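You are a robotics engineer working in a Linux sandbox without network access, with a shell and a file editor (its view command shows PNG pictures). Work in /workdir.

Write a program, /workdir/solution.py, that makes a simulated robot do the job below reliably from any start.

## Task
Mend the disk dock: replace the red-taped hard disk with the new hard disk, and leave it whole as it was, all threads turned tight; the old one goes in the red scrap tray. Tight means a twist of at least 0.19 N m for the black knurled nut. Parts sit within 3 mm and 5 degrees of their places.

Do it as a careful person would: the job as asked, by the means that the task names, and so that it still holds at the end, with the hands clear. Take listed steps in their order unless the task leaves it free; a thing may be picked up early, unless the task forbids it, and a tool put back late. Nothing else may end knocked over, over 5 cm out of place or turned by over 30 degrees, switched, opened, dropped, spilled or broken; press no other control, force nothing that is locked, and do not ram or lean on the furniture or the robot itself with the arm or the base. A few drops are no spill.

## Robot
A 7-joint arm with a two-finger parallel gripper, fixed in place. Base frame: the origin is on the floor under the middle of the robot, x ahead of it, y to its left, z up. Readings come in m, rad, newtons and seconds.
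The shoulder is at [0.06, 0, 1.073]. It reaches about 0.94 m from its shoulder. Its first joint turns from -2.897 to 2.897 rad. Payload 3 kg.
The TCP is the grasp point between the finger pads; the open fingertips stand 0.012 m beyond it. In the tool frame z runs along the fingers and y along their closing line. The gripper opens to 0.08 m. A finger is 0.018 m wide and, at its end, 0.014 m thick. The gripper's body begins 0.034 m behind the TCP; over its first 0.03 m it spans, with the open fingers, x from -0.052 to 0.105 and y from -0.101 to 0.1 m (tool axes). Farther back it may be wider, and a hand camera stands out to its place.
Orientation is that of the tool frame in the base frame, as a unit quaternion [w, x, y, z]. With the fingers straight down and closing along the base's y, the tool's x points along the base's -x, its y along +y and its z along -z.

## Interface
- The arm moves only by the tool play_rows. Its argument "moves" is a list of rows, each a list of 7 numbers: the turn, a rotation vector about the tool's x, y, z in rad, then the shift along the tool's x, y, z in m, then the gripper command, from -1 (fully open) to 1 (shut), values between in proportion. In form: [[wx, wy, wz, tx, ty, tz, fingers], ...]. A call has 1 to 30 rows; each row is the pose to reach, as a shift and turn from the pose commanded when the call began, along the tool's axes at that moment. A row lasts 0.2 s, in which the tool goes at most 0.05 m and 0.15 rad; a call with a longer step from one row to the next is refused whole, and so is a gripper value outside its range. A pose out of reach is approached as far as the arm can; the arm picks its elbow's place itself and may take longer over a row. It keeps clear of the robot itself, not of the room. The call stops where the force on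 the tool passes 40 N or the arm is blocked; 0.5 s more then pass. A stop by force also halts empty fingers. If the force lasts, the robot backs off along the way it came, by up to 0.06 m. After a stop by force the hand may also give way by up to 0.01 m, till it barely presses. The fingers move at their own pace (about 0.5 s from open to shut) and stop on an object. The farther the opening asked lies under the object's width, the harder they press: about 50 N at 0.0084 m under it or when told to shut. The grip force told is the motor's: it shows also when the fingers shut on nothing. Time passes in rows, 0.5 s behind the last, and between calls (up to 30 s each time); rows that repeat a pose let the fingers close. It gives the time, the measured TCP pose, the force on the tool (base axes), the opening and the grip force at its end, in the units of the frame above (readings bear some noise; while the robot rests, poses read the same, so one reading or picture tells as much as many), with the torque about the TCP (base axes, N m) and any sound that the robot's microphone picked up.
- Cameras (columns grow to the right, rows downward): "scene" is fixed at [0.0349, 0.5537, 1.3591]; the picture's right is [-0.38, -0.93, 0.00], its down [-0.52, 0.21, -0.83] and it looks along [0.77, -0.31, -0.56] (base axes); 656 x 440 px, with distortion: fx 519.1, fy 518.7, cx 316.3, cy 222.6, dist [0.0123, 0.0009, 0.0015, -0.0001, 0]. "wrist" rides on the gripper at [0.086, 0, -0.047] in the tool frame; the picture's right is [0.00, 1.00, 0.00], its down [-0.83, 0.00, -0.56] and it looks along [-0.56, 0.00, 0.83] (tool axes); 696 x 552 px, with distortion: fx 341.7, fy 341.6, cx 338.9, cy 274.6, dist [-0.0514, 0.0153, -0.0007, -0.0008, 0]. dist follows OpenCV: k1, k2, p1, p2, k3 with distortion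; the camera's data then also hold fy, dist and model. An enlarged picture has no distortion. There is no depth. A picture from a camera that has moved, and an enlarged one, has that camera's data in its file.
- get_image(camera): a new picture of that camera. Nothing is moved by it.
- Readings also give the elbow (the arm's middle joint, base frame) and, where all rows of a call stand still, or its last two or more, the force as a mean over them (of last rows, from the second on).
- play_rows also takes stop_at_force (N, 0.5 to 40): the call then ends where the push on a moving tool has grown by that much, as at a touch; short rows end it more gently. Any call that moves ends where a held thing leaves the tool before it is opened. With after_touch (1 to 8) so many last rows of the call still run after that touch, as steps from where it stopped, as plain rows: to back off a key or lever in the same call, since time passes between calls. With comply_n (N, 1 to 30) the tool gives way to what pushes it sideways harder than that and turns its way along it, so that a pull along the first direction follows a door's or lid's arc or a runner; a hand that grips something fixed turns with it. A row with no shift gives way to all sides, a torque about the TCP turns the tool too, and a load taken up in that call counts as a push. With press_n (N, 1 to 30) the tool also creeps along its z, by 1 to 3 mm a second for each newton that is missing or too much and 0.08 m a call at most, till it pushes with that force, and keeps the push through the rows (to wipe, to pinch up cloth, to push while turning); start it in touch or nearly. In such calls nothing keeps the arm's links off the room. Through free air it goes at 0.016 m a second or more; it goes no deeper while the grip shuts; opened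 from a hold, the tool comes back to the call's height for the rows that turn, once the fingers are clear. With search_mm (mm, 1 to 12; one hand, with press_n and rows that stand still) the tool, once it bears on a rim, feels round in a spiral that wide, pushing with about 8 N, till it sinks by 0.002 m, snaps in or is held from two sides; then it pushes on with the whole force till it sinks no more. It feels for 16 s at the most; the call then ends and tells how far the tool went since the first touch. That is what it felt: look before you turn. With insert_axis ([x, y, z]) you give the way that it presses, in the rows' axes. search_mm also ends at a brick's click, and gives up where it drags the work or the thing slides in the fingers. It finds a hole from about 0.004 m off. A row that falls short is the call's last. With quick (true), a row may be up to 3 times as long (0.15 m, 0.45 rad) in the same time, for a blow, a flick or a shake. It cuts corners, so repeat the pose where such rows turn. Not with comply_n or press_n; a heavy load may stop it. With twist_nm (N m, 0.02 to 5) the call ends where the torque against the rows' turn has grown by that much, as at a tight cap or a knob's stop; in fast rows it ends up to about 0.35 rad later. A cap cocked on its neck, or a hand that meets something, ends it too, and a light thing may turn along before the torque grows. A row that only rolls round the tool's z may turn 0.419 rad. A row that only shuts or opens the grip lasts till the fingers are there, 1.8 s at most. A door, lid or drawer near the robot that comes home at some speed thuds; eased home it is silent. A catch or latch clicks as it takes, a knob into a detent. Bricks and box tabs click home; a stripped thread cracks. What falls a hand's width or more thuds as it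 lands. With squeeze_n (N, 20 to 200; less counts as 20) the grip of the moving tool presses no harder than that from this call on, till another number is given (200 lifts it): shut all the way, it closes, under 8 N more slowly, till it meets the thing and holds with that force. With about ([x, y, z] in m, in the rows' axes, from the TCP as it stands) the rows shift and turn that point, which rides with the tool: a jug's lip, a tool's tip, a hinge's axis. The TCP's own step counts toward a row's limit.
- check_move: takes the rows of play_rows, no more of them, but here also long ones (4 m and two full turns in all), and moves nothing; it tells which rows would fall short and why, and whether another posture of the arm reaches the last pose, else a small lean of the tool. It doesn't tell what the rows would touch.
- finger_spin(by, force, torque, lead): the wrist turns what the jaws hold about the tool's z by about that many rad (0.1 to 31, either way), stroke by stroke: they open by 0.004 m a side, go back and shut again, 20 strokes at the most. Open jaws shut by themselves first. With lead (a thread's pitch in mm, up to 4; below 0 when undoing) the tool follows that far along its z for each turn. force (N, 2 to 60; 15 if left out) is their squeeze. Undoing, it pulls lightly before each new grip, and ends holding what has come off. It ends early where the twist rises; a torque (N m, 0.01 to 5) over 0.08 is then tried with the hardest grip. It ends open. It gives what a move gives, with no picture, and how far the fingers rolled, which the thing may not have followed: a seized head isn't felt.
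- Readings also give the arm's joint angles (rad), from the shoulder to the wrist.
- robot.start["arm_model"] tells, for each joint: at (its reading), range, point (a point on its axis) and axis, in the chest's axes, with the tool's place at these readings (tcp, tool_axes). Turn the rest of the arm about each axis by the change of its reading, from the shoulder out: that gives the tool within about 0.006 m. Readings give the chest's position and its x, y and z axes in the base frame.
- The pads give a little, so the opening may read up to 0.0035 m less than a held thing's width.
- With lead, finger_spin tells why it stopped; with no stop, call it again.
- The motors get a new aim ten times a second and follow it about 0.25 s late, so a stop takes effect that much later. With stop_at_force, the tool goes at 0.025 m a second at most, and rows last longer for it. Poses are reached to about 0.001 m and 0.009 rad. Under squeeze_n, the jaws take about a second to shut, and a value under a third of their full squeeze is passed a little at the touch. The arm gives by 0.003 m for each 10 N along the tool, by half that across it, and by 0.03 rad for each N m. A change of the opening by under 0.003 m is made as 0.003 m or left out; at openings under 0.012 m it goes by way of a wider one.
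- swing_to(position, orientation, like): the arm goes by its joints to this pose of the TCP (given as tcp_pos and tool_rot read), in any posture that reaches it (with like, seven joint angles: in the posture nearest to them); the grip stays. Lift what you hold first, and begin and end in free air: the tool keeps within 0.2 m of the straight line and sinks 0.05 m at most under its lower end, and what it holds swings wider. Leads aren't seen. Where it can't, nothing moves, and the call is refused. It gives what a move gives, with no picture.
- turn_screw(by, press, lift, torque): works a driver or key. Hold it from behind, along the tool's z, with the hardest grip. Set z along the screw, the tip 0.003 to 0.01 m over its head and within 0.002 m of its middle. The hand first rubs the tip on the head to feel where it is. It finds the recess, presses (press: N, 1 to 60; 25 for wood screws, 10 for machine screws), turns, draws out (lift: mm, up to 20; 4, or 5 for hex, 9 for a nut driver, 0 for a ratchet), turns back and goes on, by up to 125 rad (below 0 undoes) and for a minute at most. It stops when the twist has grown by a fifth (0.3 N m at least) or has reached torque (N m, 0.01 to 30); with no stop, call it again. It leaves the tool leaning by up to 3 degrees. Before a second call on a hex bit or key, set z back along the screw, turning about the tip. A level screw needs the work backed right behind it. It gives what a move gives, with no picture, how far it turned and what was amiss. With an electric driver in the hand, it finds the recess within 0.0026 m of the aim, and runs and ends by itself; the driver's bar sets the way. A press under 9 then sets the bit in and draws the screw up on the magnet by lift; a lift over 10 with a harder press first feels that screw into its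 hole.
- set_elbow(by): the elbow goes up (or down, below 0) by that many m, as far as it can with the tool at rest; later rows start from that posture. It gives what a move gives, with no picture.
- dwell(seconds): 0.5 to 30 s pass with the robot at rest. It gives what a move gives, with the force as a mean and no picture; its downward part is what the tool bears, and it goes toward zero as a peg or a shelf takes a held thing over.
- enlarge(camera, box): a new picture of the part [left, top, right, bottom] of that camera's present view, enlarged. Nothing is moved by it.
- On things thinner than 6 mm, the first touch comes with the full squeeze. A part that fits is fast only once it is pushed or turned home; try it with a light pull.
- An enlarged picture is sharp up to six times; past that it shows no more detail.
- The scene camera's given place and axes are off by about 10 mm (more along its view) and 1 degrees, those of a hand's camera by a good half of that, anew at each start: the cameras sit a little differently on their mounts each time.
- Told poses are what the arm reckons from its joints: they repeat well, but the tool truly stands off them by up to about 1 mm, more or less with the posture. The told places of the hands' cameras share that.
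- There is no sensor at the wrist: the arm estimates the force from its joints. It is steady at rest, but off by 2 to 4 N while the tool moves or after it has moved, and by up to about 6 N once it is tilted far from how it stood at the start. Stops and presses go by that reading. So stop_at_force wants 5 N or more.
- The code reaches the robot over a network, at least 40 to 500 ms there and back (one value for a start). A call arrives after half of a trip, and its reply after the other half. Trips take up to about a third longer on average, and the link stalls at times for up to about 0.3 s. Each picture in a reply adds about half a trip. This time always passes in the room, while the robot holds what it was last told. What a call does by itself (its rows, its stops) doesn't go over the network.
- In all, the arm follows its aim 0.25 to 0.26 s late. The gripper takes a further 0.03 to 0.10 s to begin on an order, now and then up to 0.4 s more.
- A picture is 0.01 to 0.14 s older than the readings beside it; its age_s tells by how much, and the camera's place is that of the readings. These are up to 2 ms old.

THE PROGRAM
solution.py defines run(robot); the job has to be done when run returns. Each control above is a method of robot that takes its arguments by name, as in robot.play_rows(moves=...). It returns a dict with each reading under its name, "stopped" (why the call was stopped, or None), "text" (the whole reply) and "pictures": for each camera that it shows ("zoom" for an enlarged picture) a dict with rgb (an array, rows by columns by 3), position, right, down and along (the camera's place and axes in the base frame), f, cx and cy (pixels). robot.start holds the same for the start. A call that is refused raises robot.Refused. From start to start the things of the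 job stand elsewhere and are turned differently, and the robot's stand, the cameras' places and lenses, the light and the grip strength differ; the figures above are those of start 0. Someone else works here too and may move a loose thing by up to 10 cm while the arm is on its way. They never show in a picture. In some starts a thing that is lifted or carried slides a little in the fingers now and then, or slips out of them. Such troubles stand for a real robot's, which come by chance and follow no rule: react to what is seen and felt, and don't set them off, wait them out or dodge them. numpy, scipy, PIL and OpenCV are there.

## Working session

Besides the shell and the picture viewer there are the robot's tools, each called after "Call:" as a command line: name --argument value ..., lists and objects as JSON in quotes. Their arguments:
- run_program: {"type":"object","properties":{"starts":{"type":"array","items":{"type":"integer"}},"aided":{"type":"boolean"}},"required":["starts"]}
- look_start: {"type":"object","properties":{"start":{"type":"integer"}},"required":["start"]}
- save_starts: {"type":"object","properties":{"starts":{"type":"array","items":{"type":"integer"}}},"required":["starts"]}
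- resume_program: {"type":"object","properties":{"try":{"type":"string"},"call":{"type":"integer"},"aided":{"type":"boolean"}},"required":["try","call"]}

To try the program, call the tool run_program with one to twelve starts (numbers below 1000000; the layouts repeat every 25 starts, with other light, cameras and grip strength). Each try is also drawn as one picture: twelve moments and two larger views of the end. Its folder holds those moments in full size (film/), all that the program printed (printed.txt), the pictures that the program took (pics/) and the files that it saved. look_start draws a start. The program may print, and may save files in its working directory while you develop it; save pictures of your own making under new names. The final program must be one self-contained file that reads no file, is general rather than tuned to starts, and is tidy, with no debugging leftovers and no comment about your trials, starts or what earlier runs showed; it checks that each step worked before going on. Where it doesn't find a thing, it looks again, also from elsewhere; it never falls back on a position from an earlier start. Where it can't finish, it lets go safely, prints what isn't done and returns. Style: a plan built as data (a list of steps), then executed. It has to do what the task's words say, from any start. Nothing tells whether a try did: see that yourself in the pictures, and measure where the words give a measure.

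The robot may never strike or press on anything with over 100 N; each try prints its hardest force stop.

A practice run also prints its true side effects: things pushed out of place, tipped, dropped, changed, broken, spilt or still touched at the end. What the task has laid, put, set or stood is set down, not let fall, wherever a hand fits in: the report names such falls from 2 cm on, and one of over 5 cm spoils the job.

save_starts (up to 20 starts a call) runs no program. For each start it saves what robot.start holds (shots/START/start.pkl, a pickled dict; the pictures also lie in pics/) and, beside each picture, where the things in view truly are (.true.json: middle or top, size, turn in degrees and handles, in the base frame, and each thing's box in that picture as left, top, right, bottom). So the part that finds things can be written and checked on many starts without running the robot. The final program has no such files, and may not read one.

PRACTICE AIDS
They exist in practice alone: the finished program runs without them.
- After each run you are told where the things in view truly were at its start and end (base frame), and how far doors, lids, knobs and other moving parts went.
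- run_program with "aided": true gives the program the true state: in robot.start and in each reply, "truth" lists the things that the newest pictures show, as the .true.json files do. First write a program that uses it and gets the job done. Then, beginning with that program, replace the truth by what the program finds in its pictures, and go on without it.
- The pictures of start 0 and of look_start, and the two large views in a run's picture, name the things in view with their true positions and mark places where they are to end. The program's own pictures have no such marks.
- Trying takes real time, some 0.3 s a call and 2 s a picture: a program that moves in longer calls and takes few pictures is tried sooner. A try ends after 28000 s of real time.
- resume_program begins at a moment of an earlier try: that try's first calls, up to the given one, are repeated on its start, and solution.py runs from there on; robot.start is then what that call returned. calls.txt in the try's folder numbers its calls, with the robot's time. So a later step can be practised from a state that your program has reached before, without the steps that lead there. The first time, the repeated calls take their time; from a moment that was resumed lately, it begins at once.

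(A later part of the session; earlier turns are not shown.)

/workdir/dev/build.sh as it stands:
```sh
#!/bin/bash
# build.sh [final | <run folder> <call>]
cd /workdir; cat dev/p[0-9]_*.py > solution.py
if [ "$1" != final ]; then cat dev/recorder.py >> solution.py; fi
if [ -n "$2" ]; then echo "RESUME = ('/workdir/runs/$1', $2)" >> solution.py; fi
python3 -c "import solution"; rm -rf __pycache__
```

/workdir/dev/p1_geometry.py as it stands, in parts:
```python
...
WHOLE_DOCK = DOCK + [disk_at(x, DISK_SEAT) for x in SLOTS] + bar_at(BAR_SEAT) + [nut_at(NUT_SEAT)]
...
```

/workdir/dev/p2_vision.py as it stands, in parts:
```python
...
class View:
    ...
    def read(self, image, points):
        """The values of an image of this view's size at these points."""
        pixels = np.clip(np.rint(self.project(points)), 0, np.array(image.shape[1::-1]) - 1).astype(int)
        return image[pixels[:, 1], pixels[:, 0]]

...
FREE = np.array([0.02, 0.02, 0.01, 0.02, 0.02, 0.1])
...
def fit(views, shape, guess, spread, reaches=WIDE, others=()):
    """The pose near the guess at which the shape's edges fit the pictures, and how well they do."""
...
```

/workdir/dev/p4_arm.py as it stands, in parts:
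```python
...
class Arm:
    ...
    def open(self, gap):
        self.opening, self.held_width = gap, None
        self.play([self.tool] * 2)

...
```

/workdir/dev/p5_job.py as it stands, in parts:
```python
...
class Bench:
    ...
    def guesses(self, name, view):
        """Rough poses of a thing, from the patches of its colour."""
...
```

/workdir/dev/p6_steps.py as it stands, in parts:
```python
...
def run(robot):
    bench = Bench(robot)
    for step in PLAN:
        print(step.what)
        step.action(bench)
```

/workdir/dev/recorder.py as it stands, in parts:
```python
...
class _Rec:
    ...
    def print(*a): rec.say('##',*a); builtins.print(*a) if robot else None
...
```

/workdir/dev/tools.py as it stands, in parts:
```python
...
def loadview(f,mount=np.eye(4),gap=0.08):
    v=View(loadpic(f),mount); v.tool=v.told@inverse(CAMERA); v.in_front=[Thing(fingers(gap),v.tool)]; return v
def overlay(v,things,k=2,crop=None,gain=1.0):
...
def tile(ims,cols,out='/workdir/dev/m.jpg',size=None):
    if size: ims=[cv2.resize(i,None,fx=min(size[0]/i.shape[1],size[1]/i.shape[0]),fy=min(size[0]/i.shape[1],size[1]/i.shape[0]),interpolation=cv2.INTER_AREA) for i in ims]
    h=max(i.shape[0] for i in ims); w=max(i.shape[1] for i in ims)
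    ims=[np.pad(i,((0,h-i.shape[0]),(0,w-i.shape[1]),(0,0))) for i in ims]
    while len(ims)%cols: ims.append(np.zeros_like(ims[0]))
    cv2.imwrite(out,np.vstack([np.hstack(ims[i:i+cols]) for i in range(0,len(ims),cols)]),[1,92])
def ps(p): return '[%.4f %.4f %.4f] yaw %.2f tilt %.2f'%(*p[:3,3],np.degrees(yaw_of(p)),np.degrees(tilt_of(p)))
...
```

```bash
cd /workdir && cat dev/p5_job.py dev/p6_steps.py
```

```text
# ---------------------------------------------------------------------------------------------
# The bench: what stands where, and how the hand gets to it
# ---------------------------------------------------------------------------------------------

BENCH_GUESS = 0.74                  # only to begin the search; the calibration measures the height
TRAVEL_HEIGHT = 0.165               # over the bench, clear of all that stands on the mat
GOOD_FIT = 0.45
PARTS = {"nut": NUT, "bar": BAR, "old disk": DISK, "new disk": DISK}
NUT_GRIP = shift(z=0.005) @ DOWN
BAR_GRIPS = [turn(z=yaw) @ shift(z=0.008) @ DOWN for yaw in (0, np.pi)]
EDGE_GRIPS = [turn(z=yaw) @ shift(z=0.043) @ DOWN for yaw in (0, np.pi)]
# The fingers take the faces off the middle, where they pass the stud; they lean to reach farther.
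FACE_GRIPS = [turn(z=yaw) @ shift(0.021, 0, 0.04) @ DOWN @ turn(y=-lean)
              for lean in np.arange(0, 1.05, 0.1) for yaw in (-np.pi / 2, np.pi / 2)]
# roll from mid-range, lean, distance, and how far aside the camera stands
CALIBRATION_VIEWS = ((0.8, 0.0, 0.24, 0.08), (0.8, 0.3, 0.2, 0.0), (0.8, 0.0, 0.24, -0.08), (2.1, 0.0, 0.2, 0.0),
                     (0.8, -0.3, 0.2, 0.0), (-1.8, 0.0, 0.2, 0.0), (-0.6, 0.0, 0.2, 0.0))


class Bench:
    def __init__(self, robot):
        self.robot, self.arm = robot, Arm(robot)
        self.level = BENCH_GUESS
        self.poses = {}                                 # of the things that stand by themselves
        self.where = {"nut": "dock", "bar": "dock", "old disk": "dock", "new disk": "holder"}
        self.slot = self.mat = None
        self.held = self.in_hand = None                 # the part in the hand, its pose in the tool's frame
        self.disk_home = self.nut_tight = False

    # What is known

    def seat(self, part):
        """A part's place in the dock."""
        x, z = {"nut": (0, NUT_SEAT), "bar": (0, BAR_SEAT)}.get(part, (self.slot, DISK_SEAT))
        return self.poses["dock"] @ shift(x, 0, z)

    def pose(self, name):
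        where = self.where.get(name)
        if where == "dock":
            return self.seat(name)
        if where == "holder":
            return raised(self.poses["holder"], HOLDER_SEAT)
        return self.arm.tool @ self.in_hand if where == "hand" else self.poses[name]

    def shape(self, name):
        """A thing's shape, with the parts that sit in it now."""
        if name == "dock":
            docked = {part for part in PARTS if self.where[part] == "dock"}
            filled = [x for x in SLOTS if x != self.slot or docked & {"old disk", "new disk"}]
            return (DOCK + [disk_at(x, DISK_SEAT) for x in filled]
                    + bar_at(BAR_SEAT) * ("bar" in docked) + [nut_at(NUT_SEAT)] * ("nut" in docked))
        if name == "holder":
            return FULL_HOLDER if self.where["new disk"] == "holder" else HOLDER
        return TRAY if name == "tray" else PARTS[name]

    def things(self, *but):
        return [Thing(self.shape(name), pose) for name, pose in self.poses.items() if name not in but]

    def hand_points(self, gap, loaded=True):
        points = skin(HAND + fingers(gap))
        return np.vstack([points, apply(self.in_hand, skin(PARTS[self.held]))]) if self.held and loaded else points

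    # Getting about

    def aloft(self, tool):
        """The pose, raised till the hand and its load are over everything."""
        lowest = apply(tool, self.hand_points(self.arm.gap))[:, 2].min()
        return raised(tool, max(0.0, self.level + TRAVEL_HEIGHT - lowest))

    def rise(self):
        top = drawn_in(self.aloft(self.arm.tool))
        if top[2, 3] > self.arm.tool[2, 3] + 0.002:
            self.arm.move(top)

    def travel(self, target):
        """Goes up, across and down to the target."""
        offset = target[:2, 3] - self.arm.tool[:2, 3]
        if np.linalg.norm(offset) > 0.006 or apart(self.arm.tool, target)[1] > 0.06:
            self.rise()
            over = self.aloft(target)
            sag = max(self.aloft(pose)[2, 3] - pose[2, 3] for pose in self.arm.path(over, 0.03))
            if sag > 0.006:
                self.arm.move(drawn_in(raised(self.arm.tool, sag)))
                over = raised(over, sag)
            if apart(over, target)[0] > 0.002:
                self.arm.move(drawn_in(over))
        self.arm.move(target)

    def look(self):
        view = self.arm.look()
        if self.held:
            self.measure_hold(view)
            view.in_front.append(Thing(PARTS[self.held], self.pose(self.held)))
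        return view

    def look_at(self, point, heading, distance, lean=0.0, aside=0.0):
        """Takes a picture of a point, from the side to which the heading points."""
        tool = pointing_down(point, heading, lean)
        tool = shift(*(point - apply(tool @ CAMERA, (aside, 0, distance)))) @ tool
        self.travel(drawn_in(self.aloft(tool)))
        return self.look()

    def overview(self, point, swing=0.0, distance=0.45):
        return self.look_at(np.array([*point[:2], self.level]), bearing(point) + np.pi + swing, distance, -0.2)

    # Finding things

    def refit(self, name, views, guess, reaches=WIDE):
        spread = resting(guess) * (1, 1, 1, 1, 1, 1e-5 if name == "nut" else 1)
        return fit(views, self.shape(name), guess, np.maximum(spread, 1e-6), reaches, self.things(name))

    def guesses(self, name, view):
        """Rough poses of a thing, from the patches of its colour."""
        unknown = view.covered(self.things(name))
        if name == "dock" and self.where["bar"] == "dock":
            mask, shape, rests = view.coloured("blue"), bar_at(BAR_SEAT), turned_rests(self.level, count=36)
        elif name == "bar":
            mask, shape, rests = view.coloured("blue"), BAR, turned_rests(self.level + BAR_HALF[2], count=36)
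        elif name == "holder":
            mask, shape, rests = view.coloured("pink"), HOLDER, turned_rests(self.level)
            unknown |= ~view.coloured("mat")
        elif name == "tray":
            mask, shape, rests = ndimage.binary_fill_holes(view.coloured("red")), TRAY, turned_rests(self.level)
        else:
            pixels = np.argwhere(np.ones_like(unknown))[:, ::-1]
            on_mat = self.mat.read(self.mat.whole, view.on_level(pixels, self.level)).reshape(unknown.shape)
            mask, shape = on_mat & ~view.coloured("mat") & ~unknown, self.shape(name)
            unknown |= ~on_mat
            rests = {"dock": turned_rests(self.level, count=36), "nut": [shift(z=self.level + NUT_HALF[2])]}.get(
                name, turned_rests(self.level + DISK_HALF[0], turn(y=np.pi / 2)))
        return [pose for _, pose in candidates(view, mask, unknown, shape, rests)[:6]]

    def spot(self, name, view):
        """Looks for a thing in one view, first where it was; tells whether it is there."""
        known = self.poses.get(name)
        fits = [self.refit(name, [view], known, NARROW)] if known is not None else []
        if not fits or fits[0][1] < GOOD_FIT + 0.15:
            fits += [self.refit(name, [view], guess) for guess in self.guesses(name, view)]
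        pose, quality = max(fits, key=lambda pair: pair[1], default=(None, 0.0))
        if quality >= GOOD_FIT:
            self.poses[name] = pose if known is None else facing_like(pose, known)
        return quality >= GOOD_FIT

    def search(self, name):
        """Looks for a thing from several sides."""
        around = self.poses.get(name, self.poses["dock"])[:3, 3]
        for swing, aside in ((0, 0), (0.9, 0), (-0.9, 0), (0, 0.3), (0, -0.3), (2.2, 0)):
            if self.spot(name, self.overview(apply(turn(z=aside), around), swing, 0.4)):
                return
        raise Trouble(f"the {name} is not to be seen")

    def approach(self, name, hover):
        """Brings the tool to hover(), a pose near the named thing, and follows if the thing was moved."""
        for _ in range(6):
            target = hover()
            self.travel(drawn_in(target))
            view = self.look()
            if not self.spot(name, view):
                self.search(name)
            elif apart(hover(), target)[0] < 0.005 and apart(hover(), target)[1] < 0.05:
                return view
        raise Trouble(f"the {name} cannot be measured")

    def line_up(self, name, goal, tip=(0, 0, 0)):
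        """Corrects the tool's pose to goal() by sight, till the point tip of the tool's frame is right."""
        for attempt in range(6):
            before = self.poses[name]
            if not self.spot(name, self.look()) or apart(before, self.poses[name])[0] > 0.004:
                raise Trouble(f"the {name} is no longer where it was")
            miss = np.linalg.norm((apply(goal(), tip) - apply(self.arm.tool, tip))[:2])
            if miss < 0.0003 + 0.0001 * attempt and apart(goal(), self.arm.tool)[1] < 0.005 + 0.002 * attempt:
                return
            self.arm.move(goal())

    def measure_hold(self, view):
        """Finds how the held part lies in the fingers: it may have slid or turned between the pads."""
        across = np.abs(self.in_hand[1, :3]) > 0.7
        spread = np.concatenate([np.where(across, 0.0003, 0.005), np.where(across, 0.1, 0.004)])
        if self.held == "nut":
            spread[5] = 1e-6
        slides = [(0, 0, 0)] + sorted(((x, z, tip) for x in (0, -0.005, 0.005) for z in (0, 0.004, 0.008, -0.004)
                                       for tip in (0, -0.1, 0.1, -0.2, 0.2)),
                                      key=lambda slide: np.abs(slide) @ (1, 1, 0.04))
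        best, best_quality = None, 0.0
        for index, (x, z, tip) in enumerate(slides):
            guess = self.arm.tool @ shift(x, 0, z) @ turn(y=tip) @ self.in_hand
            pose, quality = fit([view], PARTS[self.held], guess, spread, WIDE if index else NARROW, self.things())
            if quality > best_quality + 0.05:
                best, best_quality = pose, quality
            if best_quality > 0.7 - 0.01 * index:
                break
        if best_quality >= 0.3:
            self.in_hand = inverse(self.arm.tool) @ best

    # Taking and leaving

    def best_grip(self, part, grips):
        """Of these tool poses in the part's frame, the one that turns the wrist least."""
        return min(grips, key=lambda grip: abs(posture(self.pose(part) @ grip)[1]))

    def lower(self, target, force=8, slack=0.002):
        """Goes on to a target nearby, gently; tells whether it got there. A first touch may be the arm's own."""
        return self.arm.feel(target, force) < slack or self.arm.feel(target, force) < slack

    def reach_for(self, part, grip, opening, clear):
        """Brings the open fingers round a part, from the height clear over it; grip() is their pose on it."""
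        host = self.where[part] if self.where[part] in ("dock", "holder") else part
        self.rise()
        self.arm.open(opening)
        self.approach(host, lambda: self.aloft(raised(self.pose(part) @ grip(), clear)))
        chosen = grip()
        self.travel(raised(self.pose(part) @ chosen, clear))
        self.line_up(host, lambda: raised(self.pose(part) @ chosen, clear))
        if not self.lower(self.pose(part) @ chosen):
            raise Trouble(f"something is in the fingers' way to the {part}")

    def hold(self, part, pose, width):
        """Notes that the fingers have shut on a part at this pose."""
        if abs(self.arm.gap - width) > 0.004:
            raise Trouble(f"the fingers have missed the {part}")
        self.held, self.where[part], self.in_hand = part, "hand", inverse(self.arm.tool) @ pose
        self.in_hand[1, 3] = 0.0
        self.arm.held_width = self.arm.gap
        self.poses.pop(part, None)

    def take(self, part, grip, width, clear):
        self.reach_for(part, grip, min(width + 0.016, FULLY_OPEN), clear)
        self.arm.shut()
        self.hold(part, self.pose(part), width)

    def let_go(self, where, widen=0.012):
        part, pose = self.held, self.pose(self.held)
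        self.held, self.where[part] = None, where
        if where == "mat":
            self.poses[part] = upright(*pose[:2, 3], self.level + PARTS[part][0].half[2], yaw_of(pose))
        self.arm.open(min(self.arm.gap + widen, FULLY_OPEN))

    def map_mat(self):
        """Looks over the mat, brings the places of the things up to date, and maps the free room."""
        dock = self.poses["dock"][:3, 3]
        views = [self.overview(apply(turn(z=-0.12 * swing), dock), swing, 0.42) for swing in (0.9, -0.9)]
        for name in dict.fromkeys(["dock", "tray", "holder", *self.poses]):
            if not any(self.spot(name, view) for view in views):
                self.search(name)
        self.mat = MatMap(views, self.things(), self.poses["dock"][:3, 3])

    def free_place(self, part, grip, width, keep=()):
        """The pose on bare mat with most room for a part and for the hand that sets it down."""
        mat, half = self.mat, PARTS[part][0].half
        tall = [Thing(self.shape(name), self.poses[name]) for name in ("dock", "holder")]
        from_tall = np.minimum(mat.distance_to(tall), mat.distance_from(mat.strange))
        from_any = np.minimum(from_tall, mat.distance_to(self.things() + list(keep)))
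        from_edge = np.minimum(from_any, mat.distance_from(~mat.bare))
        needs = [(from_edge, skin(PARTS[part][:1], 0.03)), (from_tall, apply(grip, skin(HAND[:4], 0.03))),
                 (from_any, apply(grip, skin(fingers(width + 0.016), 0.03)))]
        places = mat.square(np.arange(len(mat.points)))[::2, ::2][from_edge[::2, ::2] > half[1]]
        places = mat.points[places] + (0, 0, half[2])
        way = np.linalg.norm(places - self.poses["dock"][:3, 3], axis=1)
        options = []
        for yaw in np.linspace(0, 2 * np.pi, 36, endpoint=False):
            rooms = [mat.read(room, places[:, None, :2] + np.unique(apply(turn(z=yaw), points)[:, :2], axis=0)).min(1)
                     for room, points in needs]
            least = np.minimum.reduce(rooms)
            merit = np.minimum(least, 0.035) + 0.2 * np.minimum(rooms[0], 0.06) - 0.02 * way
            for index in np.argsort(-merit)[:int((least > 0.005).sum())]:
                pose = upright(*places[index], yaw)
                stretch, roll = posture(pose @ grip)
                if stretch < STRETCH - 0.03 and abs(roll) < ROLL_PLAY - 0.4:
                    options.append((merit[index] - 0.002 * abs(roll - 0.4), pose))
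                    break
        if not options:
            raise Trouble(f"there is no room on the mat for the {part}")
        return max(options, key=lambda pair: pair[0])[1]

    def set_down(self, place):
        """Sets the held part down on the mat and makes sure that it lies there."""
        part = self.held
        self.travel(raised(place @ inverse(self.in_hand), 0.03))
        self.look()
        self.arm.move(raised(place @ inverse(self.in_hand), 0.012))
        if not self.lower(raised(place @ inverse(self.in_hand), -0.001), 6, 0.005):
            raise Trouble(f"something is under the {part}")
        self.let_go("mat")
        self.arm.move(raised(self.arm.tool, 0.08))
        if not self.spot(part, self.look()):
            self.search(part)


# ---------------------------------------------------------------------------------------------
# The steps
# ---------------------------------------------------------------------------------------------

NUT_WIDTH, THREAD_PITCH_MM, TIGHT_NM = 0.024, 1.0, 0.32


def dock_in(bench, view):
    """The dock's pose as one view has it while the camera is not yet calibrated, or None."""
    fits = [fit([view], WHOLE_DOCK, guess, FREE) for guess in bench.guesses("dock", view)[:3]]
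    pose, quality = max(fits, key=lambda pair: pair[1], default=(None, 0.0))
    return pose if quality >= GOOD_FIT else None


def find_dock(bench):
    pictures = bench.robot.start["pictures"]
    hints = [guess[:3, 3] for camera in ("scene", "wrist")
             for guess in bench.guesses("dock", View(pictures[camera]))[:1]]
    ahead = bearing(bench.arm.tool[:3, 3])
    sweep = [apply(turn(z=ahead + aside), (0.72, 0, 0)) for aside in (0, 0.6, 1.2, 0.3, -0.6, -1.2)]
    for point in hints + sweep:
        pose = dock_in(bench, bench.overview(point))
        if pose is not None:
            return pose
    raise Trouble("the dock is not to be seen")


def survey_dock(bench):
    """Finds the dock, calibrates the camera on it, and reads the taped disk's slot and the way the disks face."""
    dock = find_dock(bench)
    middle = apply(dock, (0, 0, 0.1))
    views, poses = [], []
    for roll, lean, distance, aside in CALIBRATION_VIEWS:
        view = bench.look_at(middle, bearing(middle) + np.pi - ROLL_MIDDLE - roll, distance, lean, aside)
        pose = dock_in(bench, view)
        if pose is not None:
            views.append(view)
            poses.append(facing_like(pose, dock))
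    if len(views) < len(CALIBRATION_VIEWS) - 1:
        raise Trouble("the dock cannot be measured")
    mount, dock, _ = fit_mount(views, WHOLE_DOCK, poses)
    checks = [fit([view], WHOLE_DOCK, dock, resting(dock), NARROW) for view in views]
    if any(quality < GOOD_FIT or apart(pose, dock)[0] > 0.001 for pose, quality in checks):
        raise Trouble("the views of the dock disagree")
    bench.arm.mount, bench.level = mount, dock[2, 3]
    whole = [Thing(WHOLE_DOCK, dock)]
    side = board_side(views, [dock @ shift(x, 0, DISK_SEAT) for x in SLOTS], whole)
    dock = dock if side > 0 else dock @ turn(z=np.pi)
    redness = {}
    for x in SLOTS:
        top = apply(dock, grid([x - 0.003, x + 0.003], np.linspace(-0.03, 0.03, 13), [DISK_SEAT + DISK_HALF[2]]))
        redness[x] = np.concatenate([view.read(view.coloured("red"), top[view.sees(top, whole, 0)])
                                     for view in views]).mean()
    taped = [x for x in SLOTS if redness[x] > 0.4]
    if side == 0 or len(taped) != 1:
        raise Trouble("the disks in the dock cannot be told apart")
    bench.poses["dock"], bench.slot = dock, taped[0]


def nut_grip(bench, pose):
    """The grip on the nut at this pose that looks at the dock's long side, or else straight ahead."""
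    grips = [turn(z=yaw) @ NUT_GRIP for yaw in (-np.pi / 2, np.pi / 2)]
    return min(grips, key=lambda grip: abs(posture(pose @ grip)[1] + ROLL_MIDDLE))


def unscrew_nut(bench):
    arm = bench.arm
    bench.reach_for("nut", lambda: nut_grip(bench, bench.pose("nut")), 0.04, 0.025)
    bench.line_up("dock", lambda: bench.pose("nut") @ nut_grip(bench, bench.pose("nut")))
    for _ in range(4):
        stopped = arm.note(bench.robot.finger_spin(by=-31, lead=-THREAD_PITCH_MM, force=25, torque=1.0))
        if "come off" in stopped:
            arm.shut()
            bench.hold("nut", arm.tool @ shift(z=0.001) @ inverse(NUT_GRIP), NUT_WIDTH)
            return
    raise Trouble("the nut does not come off")


def remove_nut(bench):
    bench.map_mat()
    for_bar = bench.free_place("bar", BAR_GRIPS[0], 2 * BAR_HALF[1])
    place = bench.free_place("nut", NUT_GRIP, NUT_WIDTH,
                             [Thing(BAR, for_bar), Thing(fingers(0.05), for_bar @ BAR_GRIPS[0])])
    if not bench.held:
        unscrew_nut(bench)
    bench.set_down(place)


def remove_bar(bench):
    if not bench.held:
        bench.map_mat()
        bench.take("bar", lambda: bench.best_grip("bar", BAR_GRIPS), 2 * BAR_HALF[1], 0.025)
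        if not bench.lower(raised(bench.arm.tool, 0.026), 12):
            raise Trouble("the bar does not come off its pins")
    bench.set_down(bench.free_place("bar", inverse(bench.in_hand), 2 * BAR_HALF[1]))


def laying_arc(bench, side):
    """Tool poses that stand the held disk's far end in the tray and lay it down, turning between the pads."""
    lean, length = 0.85, bench.in_hand[2, 3] + DISK_HALF[2]
    frame = bench.poses["tray"] @ turn(z=side * np.pi / 2) @ shift(0.04 if side % 2 else 0.047, 0, TRAY_FLOOR)
    slopes = np.linspace(np.pi / 2 - lean, 0.19, 10)
    return [frame @ pointing_down(apply(turn(y=slope), (-length, 0, DISK_HALF[0])), 0, -lean) for slope in slopes]


def laying_side(bench):
    """The side of the tray from which the leaning hand has most room."""
    points, merits = bench.hand_points(FULLY_OPEN, loaded=False), {}
    from_strange = bench.mat.distance_from(bench.mat.strange)
    for side in range(4):
        arc = laying_arc(bench, side)
        poses = [raised(arc[0], 0.12), raised(arc[0], 0.06), arc[0], arc[-1]]
        if all(reachable(pose) for pose in poses):
            swept = np.vstack([apply(pose, points) for pose in poses])
            room = min(clearance(swept, bench.things("tray")), bench.mat.read(from_strange, swept).min() + 0.01)
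            if room > 0.005:
                merits[side] = min(room, 0.03) - 0.003 * abs(posture(arc[0])[1])
    if not merits:
        raise Trouble("the hand has no room at the scrap tray")
    return max(merits, key=merits.get)


def scrap_old_disk(bench):
    arm = bench.arm
    if not bench.held:
        bench.take("old disk", lambda: bench.best_grip("old disk", EDGE_GRIPS), 2 * DISK_HALF[1], 0.03)
        if not bench.lower(raised(arm.tool, 0.05), 35):
            raise Trouble("the old disk does not come out")
    tray = bench.poses["tray"][:3, 3]
    if not bench.spot("tray", bench.look_at(tray, bearing(tray) + np.pi, 0.33, aside=0.14)):
        bench.search("tray")
    side = laying_side(bench)
    arc = laying_arc(bench, side)
    bench.travel(raised(arc[0], 0.04))
    bench.look()
    if not bench.lower(raised(arc[0], 0.004), 8, 0.008):
        raise Trouble("something is in the way over the scrap tray")
    arm.play(arc, squeeze_n=20, stop_at_force=20)
    bench.let_go("tray")
    arm.move(raised(arm.tool @ shift(z=-0.02), 0.02))
    bench.look_at(tray, bearing(tray) + np.pi, 0.25)


def face_grip(bench):
    """The most upright grip on the new disk's faces that the arm reaches both here and in the dock."""
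    points = bench.hand_points(0.03)
    for grip in FACE_GRIPS:
        here, there = bench.pose("new disk") @ grip, bench.seat("new disk") @ grip
        if (all(reachable(pose) and posture(pose)[0] < STRETCH - 0.008
                for pose in (here, raised(here, 0.04), there, raised(there, 0.11)))
                and clearance(apply(here, points), bench.things("holder", "new disk")) > 0.004):
            return grip
    raise Trouble("the new disk is out of reach")


def survey_holder(bench):
    """Looks at both faces of the new disk, to learn which has the green board."""
    for _ in range(3):
        middle = apply(bench.poses["holder"], (0, 0, 0.05))
        near_end = min((yaw_of(bench.poses["holder"]) + quarter for quarter in (-np.pi / 2, np.pi / 2)),
                       key=lambda heading: np.cos(heading - bearing(middle)))
        views = [bench.look_at(middle, near_end + swing, 0.22, 0.2) for swing in (0.7, -0.7)]
        pose, quality = bench.refit("holder", views, bench.poses["holder"])
        side = board_side(views, [raised(pose, HOLDER_SEAT)], bench.things("holder") + [Thing(FULL_HOLDER, pose)])
        if quality >= GOOD_FIT and side:
            bench.poses["holder"] = pose if side > 0 else pose @ turn(z=np.pi)
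            return
        bench.search("holder")
    raise Trouble("the new disk's sides cannot be told apart")


def mate(bench, gap, tip, depth):
    """Lines the held part up, by gap over its seat, and lowers it till it is less than depth over it."""
    part = bench.held

    def over_seat(height):
        return raised(bench.seat(part), height) @ inverse(bench.in_hand)

    bench.approach("dock", lambda: bench.aloft(over_seat(gap)) @ shift(y=0.05 if part == "bar" else 0))
    for _ in range(4):
        bench.travel(over_seat(gap))
        bench.line_up("dock", lambda: over_seat(gap), apply(bench.in_hand, (0, 0, -tip)))
        if bench.lower(over_seat(0), 10, depth):
            return
    raise Trouble(f"the {part} does not go into its place")


def fit_new_disk(bench):
    arm = bench.arm
    if not bench.held:
        survey_holder(bench)
        bench.take("new disk", lambda: face_grip(bench), 2 * DISK_HALF[0], 0.035)
        arm.move(raised(arm.tool, 0.035), 0.01)
    mate(bench, 0.046, DISK_HALF[2], 0.005)
    bench.look()
    arm.feel(raised(arm.tool, -0.02), 30, 0.002)
    bench.look()
    arm.move(raised(arm.tool, 0.005))
    bench.let_go("dock", 0.005)
    bench.rise()
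    bench.look()
    bench.disk_home = True


def refit_bar(bench):
    if not bench.held:
        grip = min(BAR_GRIPS, key=lambda grip: max(abs(posture(pose @ grip)[1])
                                                   for pose in (bench.pose("bar"), bench.seat("bar"))))
        bench.take("bar", lambda: grip, 2 * BAR_HALF[1], 0.05)
    mate(bench, 0.025, BAR_HALF[2], 0.002)
    bench.let_go("dock")
    bench.rise()
    bench.look()


def refit_nut(bench):
    arm = bench.arm
    if not bench.held:
        bench.take("nut", lambda: NUT_GRIP, NUT_WIDTH, 0.03)

    def over_stud(height):
        tool = bench.seat("nut") @ nut_grip(bench, bench.seat("nut"))
        return raised(tool, height + bench.in_hand[2, 3] - NUT_GRIP[2, 3])

    bench.approach("dock", lambda: bench.aloft(over_stud(0.02)))
    bench.travel(over_stud(0.012))
    bench.line_up("dock", lambda: over_stud(0.012))
    arm.feel(over_stud(0.0), 6, 0.001)
    bench.look()
    bench.held, bench.where["nut"], arm.held_width = None, "dock", None
    for _ in range(3):
        if arm.note(bench.robot.finger_spin(by=25, lead=THREAD_PITCH_MM, torque=TIGHT_NM)):
            break
    arm.open(0.04)
    bench.rise()
    bench.look()
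    bench.nut_tight = True


Step = namedtuple("Step", "what action done")

PLAN = [
    Step("find the dock and its red-taped disk", survey_dock, lambda bench: bench.slot is not None),
    Step("unscrew the nut and set it aside", remove_nut, lambda bench: bench.where["nut"] == "mat"),
    Step("lift off the bar and set it aside", remove_bar, lambda bench: bench.where["bar"] == "mat"),
    Step("lay the red-taped disk in the scrap tray", scrap_old_disk, lambda bench: bench.where["old disk"] == "tray"),
    Step("push the new disk home in the free slot", fit_new_disk, lambda bench: bench.disk_home),
    Step("put the bar back on its pins", refit_bar, lambda bench: bench.where["bar"] == "dock"),
    Step("screw the nut on tight", refit_nut, lambda bench: bench.nut_tight),
]


def run(robot):
    bench = Bench(robot)
    for step in PLAN:
        print(step.what)
        step.action(bench)
```

```bash
cd /workdir && cat dev/recorder.py dev/tools.py dev/mont.py
```

```text
# ======== development only ========
import pickle as _pk, time as _time, traceback as _tb, os as _os, glob as _glob
RESUME = None
def _ps(p): return '[%.4f %.4f %.4f] y%.1f t%.1f'%(*p[:3,3],np.degrees(yaw_of(p)),np.degrees(tilt_of(p)))
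class _End(BaseException): pass
class _Rec:
    def __init__(s, robot, old=None, upto=10**9):
        s.r=robot; s.Refused=robot.Refused if robot else RuntimeError; s.log=[]; s.lines=[]; s.old=[]; s.n=0; s.seen={}; s.pic=''
        if old:
            s.old=_pk.load(open(old+'/rec.pkl','rb'))[:upto+1]
            own=sorted(_glob.glob(old+'/pics/*.png'),key=lambda f:int(_os.path.basename(f).split('_')[0]))
            allp=[p for e in _pk.load(open(old+'/rec.pkl','rb')) for p in e[2].get('pictures',{}).values() if 'file' not in p]
            own=own[len(own)-len(allp):]
            for e in s.old:
                for p in e[2].get('pictures',{}).values():
                    if 'file' not in p: p['file']=own.pop(0)
        s.start=s._call('start',{})
    def say(s,*a): s.lines.append(' '.join(str(x) for x in a))
    def _call(s,name,kw):
        if s.n<len(s.old):
            n0,k0,r=s.old[s.n]
            if n0!=name: s.say('DIVERGED',s.n,n0,name); raise _End()
            r=dict(r); r['pictures']={c:dict(p,rgb=cv2.imread(p['file'])[:,:,::-1]) for c,p in r.get('pictures',{}).items()}
        elif s.r is None: raise _End()
        else:
            try: r=s.r.start if name=='start' else getattr(s.r,name)(**kw)
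            except s.Refused as e: r={'refused':str(e)}
        s.log.append((name,kw,dict(r,pictures={c:{k:v for k,v in p.items() if k!='rgb'} for c,p in r.get('pictures',{}).items()})))
        k={a:(b if a!='moves' else len(b)) for a,b in kw.items()}
        if 'refused' in r: s.say(s.n,name,k,'REFUSED',r['refused']); s.n+=1; raise s.Refused(r['refused'])
        if 'tcp_pos' in r: s.say(s.n,name[:6],str(k).replace("'",""),'t',r['time_s'],r['tcp_pos'],'F',r['ft_force'],'g',r['finger_gap'],'q7',r['joint angles'][6],('STOP '+r['stopped'][:110]) if r['stopped'] else '',('HEARD '+str(r['heard'])) if 'heard' in r else '',r.get('fingers rolled',''))
        else: s.say(s.n,name,*[p.get('file','') for p in r.get('pictures',{}).values()])
        if r.get('truth') and name!='play_rows':
            for t in r['truth']:
                key=(t['name'],str(t.get('centre')),t['yaw'],t.get('tilt'))
                if 'centre' in t and key not in s.seen and any(w in t['name'] for w in ('disk','nut','bar','scrap')): s.seen[key]=1; s.say('      TRUE',*key)
        s.n+=1
        return {k:v for k,v in r.items() if k!='truth'}
    def __getattr__(s,name): return lambda **kw: s._call(name,kw)
_run=run
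def run(robot, old=None, upto=10**9):
    global print, fit, fit_mount, board_side
    if RESUME and robot: old,upto=RESUME
    rec=_Rec(robot,old,upto); import builtins
    def print(*a): rec.say('##',*a); builtins.print(*a) if robot else None
    if not hasattr(Bench,'_o'): Bench._o=(Bench.spot,Bench.measure_hold,fit,fit_mount,board_side,Bench.__init__)
    o_spot,o_hold,o_fit,o_mount,o_side,o_init=Bench._o; Q=[]
    def fit(*a,**k):
        r=o_fit(*a,**k); Q.append(round(float(r[1]),2)); return r
    def fit_mount(*a):
        r=o_mount(*a); rec.say('   mount',np.round(r[0][:3,3]*1000,1),np.round(rotvec(r[0])*1000,1),_ps(r[1]),round(r[2],2),Q); return r
    def board_side(*a):
        r=o_side(*a); rec.say('   side',r); return r
    def spot(b,name,view,*a,**k):
        Q.clear(); r=o_spot(b,name,view,*a,**k); rec.view=view; rec.say('   spot',name,r,Q[:8],_ps(b.poses[name]) if r and name in b.poses else ''); return r
    def hold(b,view):
        Q.clear(); r=o_hold(b,view); rec.say('   hold',b.held,len(Q),Q[0],max(Q),np.round(b.in_hand[:3,3]*1000,1),np.round(b.in_hand[:3,2],3)); return r
    def init(b,r): rec.bench=b; o_init(b,r)
    Bench.spot,Bench.measure_hold,Bench.__init__=spot,hold,init
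    t0=_time.process_time()
    try: _run(rec)
    except _End: rec.say('END OF RECORD')
    except Exception: print('CRASH',_tb.format_exc()[-700:])
    rec.say('cpu',_time.process_time()-t0)
    if robot:
        _pk.dump(rec.log,open('rec.pkl','wb')); open('log.txt','w').write('\n'.join(rec.lines)+'\n')
    return rec
import json,glob,sys,pickle
import numpy as np, cv2
np.set_printoptions(precision=4,suppress=True,linewidth=170)
for _f in sorted(glob.glob('/workdir/dev/p[0-9]_*.py')): exec(compile(open(_f).read(),_f,'exec'))
def loadpic(f):
    d=json.load(open(f.replace('.png','.json'))); d['rgb']=cv2.imread(f)[:,:,::-1]; return d
def loadview(f,mount=np.eye(4),gap=0.08):
    v=View(loadpic(f),mount); v.tool=v.told@inverse(CAMERA); v.in_front=[Thing(fingers(gap),v.tool)]; return v
def overlay(v,things,k=2,crop=None,gain=1.0):
    im=cv2.resize(np.clip(v.rgb[:,:,::-1]*gain,0,255).astype(np.uint8),None,fx=k,fy=k,interpolation=cv2.INTER_CUBIC); allp=[]
    for shape,pose in things:
        pts,px,n=v.outline(shape,pose)
        if not len(px): continue
        o,w=v.edge_offsets(px,n,2); allp.append(px)
        for p,oo,ww in zip(px,o,w):
            cv2.circle(im,tuple(int(round(x*16)) for x in (p+0.5)*k-0.5),20,(0,255,0) if abs(oo)<1.2 and ww>0.1 else (255,0,255),-1,cv2.LINE_AA,4)
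    if crop=='auto' and allp:
        p=np.vstack(allp); crop=[*np.maximum(p.min(0)-20,0),*(p.max(0)+20)]
    if crop is not None and crop!='auto': im=im[int(crop[1]*k):int(crop[3]*k),int(crop[0]*k):int(crop[2]*k)]
    return im
def tile(ims,cols,out='/workdir/dev/m.jpg',size=None):
    if size: ims=[cv2.resize(i,None,fx=min(size[0]/i.shape[1],size[1]/i.shape[0]),fy=min(size[0]/i.shape[1],size[1]/i.shape[0]),interpolation=cv2.INTER_AREA) for i in ims]
    h=max(i.shape[0] for i in ims); w=max(i.shape[1] for i in ims)
    ims=[np.pad(i,((0,h-i.shape[0]),(0,w-i.shape[1]),(0,0))) for i in ims]
    while len(ims)%cols: ims.append(np.zeros_like(ims[0]))
    cv2.imwrite(out,np.vstack([np.hstack(ims[i:i+cols]) for i in range(0,len(ims),cols)]),[1,92])
def ps(p): return '[%.4f %.4f %.4f] yaw %.2f tilt %.2f'%(*p[:3,3],np.degrees(yaw_of(p)),np.degrees(tilt_of(p)))
exec(open('/workdir/dev/recorder.py').read())
import sys,cv2,numpy as np
# usage: mont.py out cols width files...
out,cols,w=sys.argv[1],int(sys.argv[2]),int(sys.argv[3])
ims=[]
for f in sys.argv[4:]:
    im=cv2.imread(f); im=cv2.resize(im,(w,int(im.shape[0]*w/im.shape[1])),interpolation=cv2.INTER_AREA)
    cv2.putText(im,'/'.join(f.split('/')[-3:]).replace('pics/','').replace('.png',''),(3,14),0,0.45,(0,255,255),1); ims.append(im)
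h=max(i.shape[0] for i in ims)
ims=[np.pad(i,((0,h-i.shape[0]),(0,0),(0,0))) for i in ims]
while len(ims)%cols: ims.append(np.zeros_like(ims[0]))
cv2.imwrite(out,np.vstack([np.hstack(ims[i:i+cols]) for i in range(0,len(ims),cols)]))
```

View /workdir/start0/pics/000_scene.png

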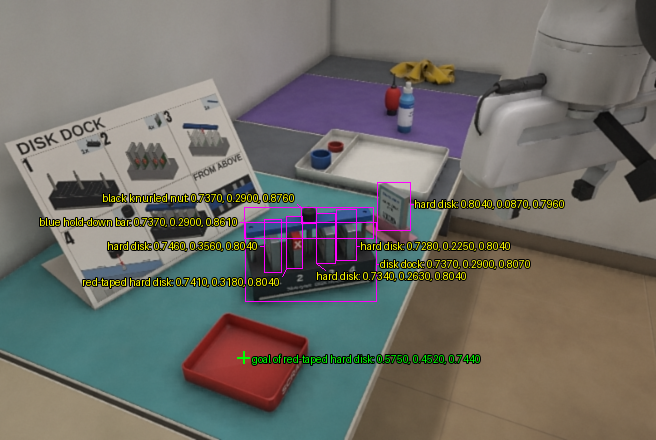

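```bash
cd /workdir && dev/build.sh && wc solution.py
```

```text
 1306  7079 62233 solution.py
```

Call:
run_program --starts '[0]' --aided true

```text
start 0: the program ran to its end; ended at 29 s after 17 calls; force stops 0; side effects: none; picture: runs/009_start0/film.png
truly, at the start (base frame, m): disk dock middle [0.737, 0.29, 0.807], turned -98.0 degrees; blue hold-down bar middle [0.737, 0.29, 0.861], turned -98.0 degrees; hard disk middle [0.746, 0.356, 0.804], turned -98.0 degrees; hard disk middle [0.804, 0.087, 0.796], turned -75.0 degrees; hard disk middle [0.734, 0.263, 0.804], turned -98.0 degrees; hard disk middle [0.728, 0.225, 0.804], turned -98.0 degrees; black knurled nut middle [0.737, 0.29, 0.876], turned -98.0 degrees; red-taped hard disk middle [0.741, 0.318, 0.804], turned -98.0 degrees; red scrap tray top [0.575, 0.452, 0.744], turned -45.0 degrees
truly, at the end (base frame, m): disk dock middle [0.737, 0.29, 0.807], turned -98.0 degrees; blue hold-down bar middle [0.737, 0.29, 0.861], turned -98.0 degrees; hard disk middle [0.746, 0.356, 0.804], turned -98.0 degrees; hard disk middle [0.804, 0.087, 0.796], turned -75.0 degrees; hard disk middle [0.734, 0.263, 0.804], turned -98.0 degrees; hard disk middle [0.728, 0.225, 0.804], turned -98.0 degrees; black knurled nut middle [0.737, 0.29, 0.876], turned -98.0 degrees; red-taped hard disk middle [0.741, 0.318, 0.804], turned -98.0 degrees; red scrap tray top [0.575, 0.452, 0.744], turned -45.0 degrees; disk holder middle [0.804, 0.087, 0.756], turned -75.0 degrees; red scrap tray middle [0.575, 0.452, 0.755], turned -45.0 degrees; leaflet middle [0.971, 0.52, 0.873], turned -62.0 degrees
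find the dock and its red-taped disk
CRASH Traceback (most recent call last):
  File "solution.py", line 1300, in run
    try: _run(rec)
         ~~~~^^^^^
  File "solution.py", line 1237, in run
    step.action(bench)
    ~~~~~~~~~~~^^^^^^^
  File "solution.py", line 1020, in survey_dock
    raise Trouble("the dock cannot be measured")
<run_path>.Trouble: the dock cannot be measured
```

```bash
cd /workdir && cat runs/009_start0/log.txt | cut -c1-200; ls runs/009_start0 runs/009_start0/pics; python3 dev/mont.py dev/m.jpg 4 400 runs/009_start0/pics/*wrist.png
```

```text
0 start {} t 0.0 [0.3662, 0.1786, 1.0908] F [0.6, 0.1, -0.3] g 0.08 q7 0.524   
      TRUE disk dock [0.737, 0.29, 0.807] -98.0 0
      TRUE blue hold-down bar [0.737, 0.29, 0.861] -98.0 0
      TRUE hard disk [0.746, 0.356, 0.804] -98.0 0
      TRUE hard disk [0.804, 0.087, 0.796] -75.0 0
      TRUE hard disk [0.734, 0.263, 0.804] -98.0 0
      TRUE hard disk [0.728, 0.225, 0.804] -98.0 0
      TRUE black knurled nut [0.737, 0.29, 0.876] -98.0 0
      TRUE red-taped hard disk [0.741, 0.318, 0.804] -98.0 0
## find the dock and its red-taped disk
1 play_r {moves: 8} t 2.6 [0.6283, 0.2499, 1.0904] F [-0.2, 1.5, -1.0] g 0.08 q7 -0.017   
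2 get_image 
      TRUE red scrap tray [0.575, 0.452, 0.755] -45.0 0
      TRUE disk holder [0.804, 0.087, 0.756] -75.0 0
3 play_r {moves: 5} t 5.2 [0.724, 0.2014, 0.9942] F [-1.2, 0.6, -0.8] g 0.08 q7 -0.131   
4 get_image 
5 play_r {moves: 3} t 7.4 [0.6828, 0.2723, 0.9464] F [-0.4, 1.0, 0.0] g 0.08 q7 0.002   
6 get_image 
7 play_r {moves: 3} t 9.8 [0.6632, 0.3495, 0.9929] F [-0.5, 2.1, -1.0] g 0.08 q7 0.126   
8 get_image 
9 play_r {moves: 10} t 13.5 [0.7224, 0.3167, 0.9592] F [-0.9, 1.8, -1.4] g 0.08 q7 1.251   
10 get_image 
11 play_r {moves: 12} t 17.8 [0.7194, 0.2873, 0.9619] F [-1.6, 1.7, -0.4] g 0.08 q7 0.0   
12 get_image 
13 play_r {moves: 20} t 23.7 [0.7627, 0.2906, 0.9598] F [-0.7, 1.3, -0.9] g 0.08 q7 -2.367   
14 play_r {moves: 2} t 24.8 [0.7639, 0.2914, 0.9595] F [-1.0, 1.0, 0.1] g 0.08 q7 -2.475   
15 get_image 
16 play_r {moves: 9} t 28.2 [0.7442, 0.2699, 0.96] F [-0.5, 0.7, -0.8] g 0.08 q7 -1.358   
17 get_image 
## CRASH Traceback (most recent call last):
  File "solution.py", line 1300, in run
    try: _run(rec)
         ~~~~^^^^^
  File "solution.py", line 1237, in run
    step.action(bench)
    ~~~~~~~~~~~^^^^^^^
  File "solution.py", line 1020, in survey_dock
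    raise Trouble("the dock cannot be measured")
<run_path>.Trouble: the dock cannot be measured

cpu 5.007487989
runs/009_start0:
calls.txt
film
film.png
log.txt
pics
printed.txt
rec.pkl
solution.py

runs/009_start0/pics:
000_scene.json
000_scene.png
000_wrist.json
000_wrist.png
002_wrist.json
002_wrist.png
005_wrist.json
005_wrist.png
007_wrist.json
007_wrist.png
009_wrist.json
009_wrist.png
012_wrist.json
012_wrist.png
014_wrist.json
014_wrist.png
018_wrist.json
018_wrist.png
020_wrist.json
020_wrist.png
```

View /workdir/dev/m.jpg

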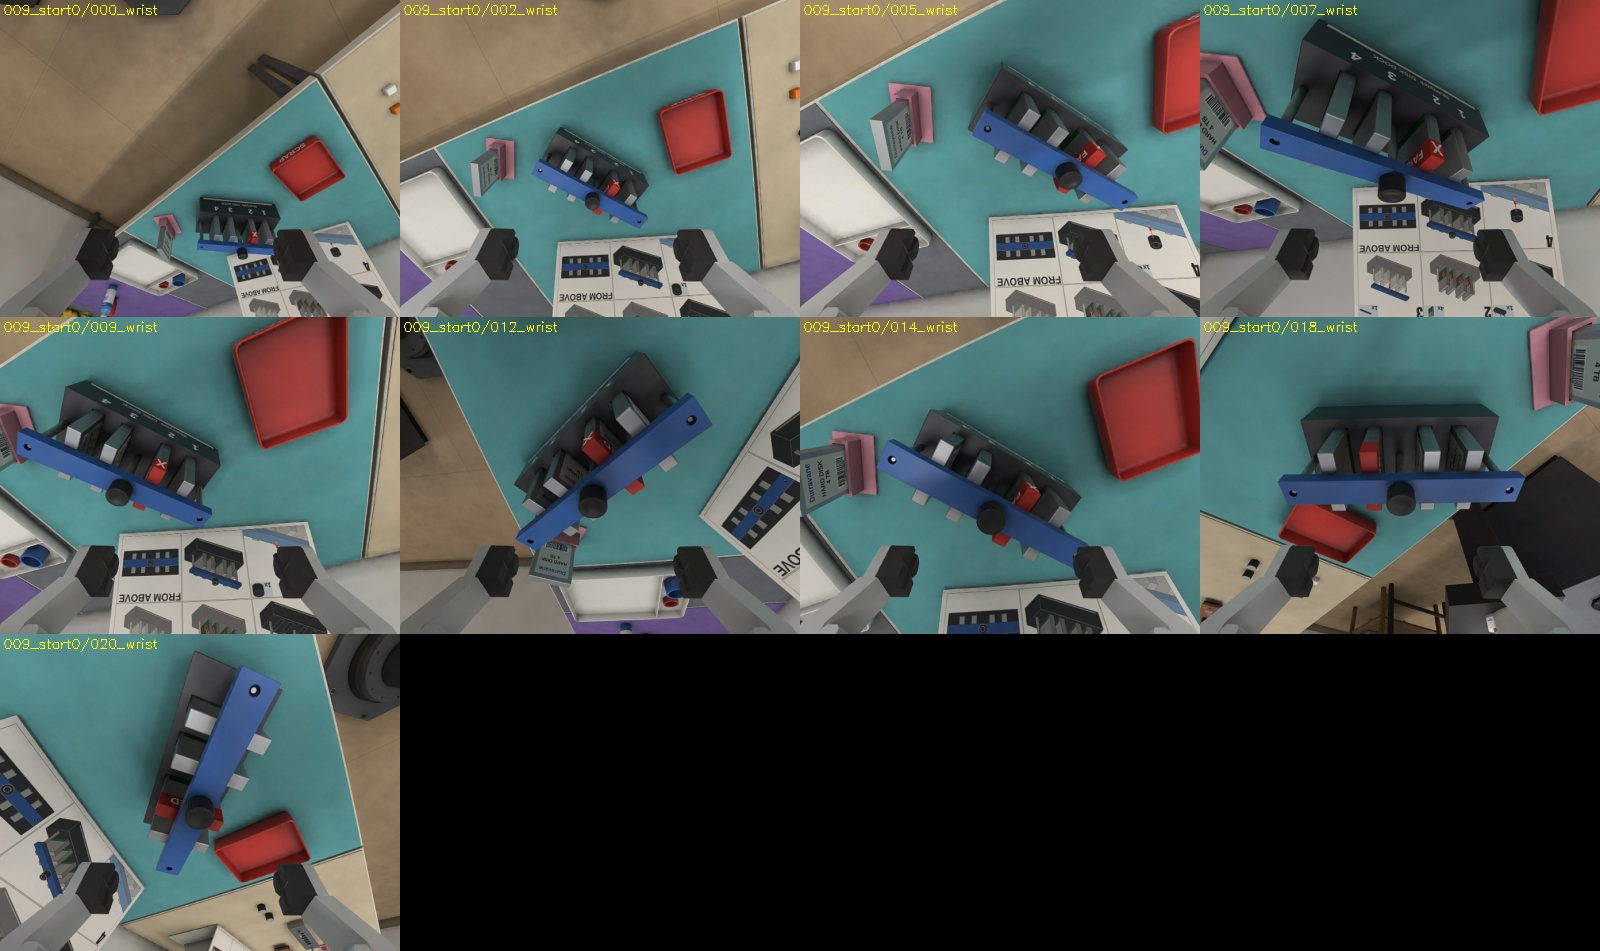

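```bash
cd /workdir && cat > /tmp/t.py <<'E'
exec(open('/workdir/dev/tools.py').read())
rec=run(None,'/workdir/runs/009_start0')
b=rec.bench
ims=[]
for f in sorted(glob.glob('runs/009_start0/pics/*wrist.png'))[1:]:
    v=loadview(f)
    gs=b.guesses('dock',v)[:3]
    fs=[fit([v],WHOLE_DOCK,g,FREE) for g in gs]
    print(f)
    for g,(p,q) in zip(gs,fs): print('  ',ps(g),'->',ps(p),round(q,2))
    p,q=max(fs,key=lambda x:x[1])
    ims.append(overlay(v,[(WHOLE_DOCK,p)],2,'auto',1.4))
tile(ims,3,size=(640,500))
E
python3 /tmp/t.py
```

```text
(no output)
```

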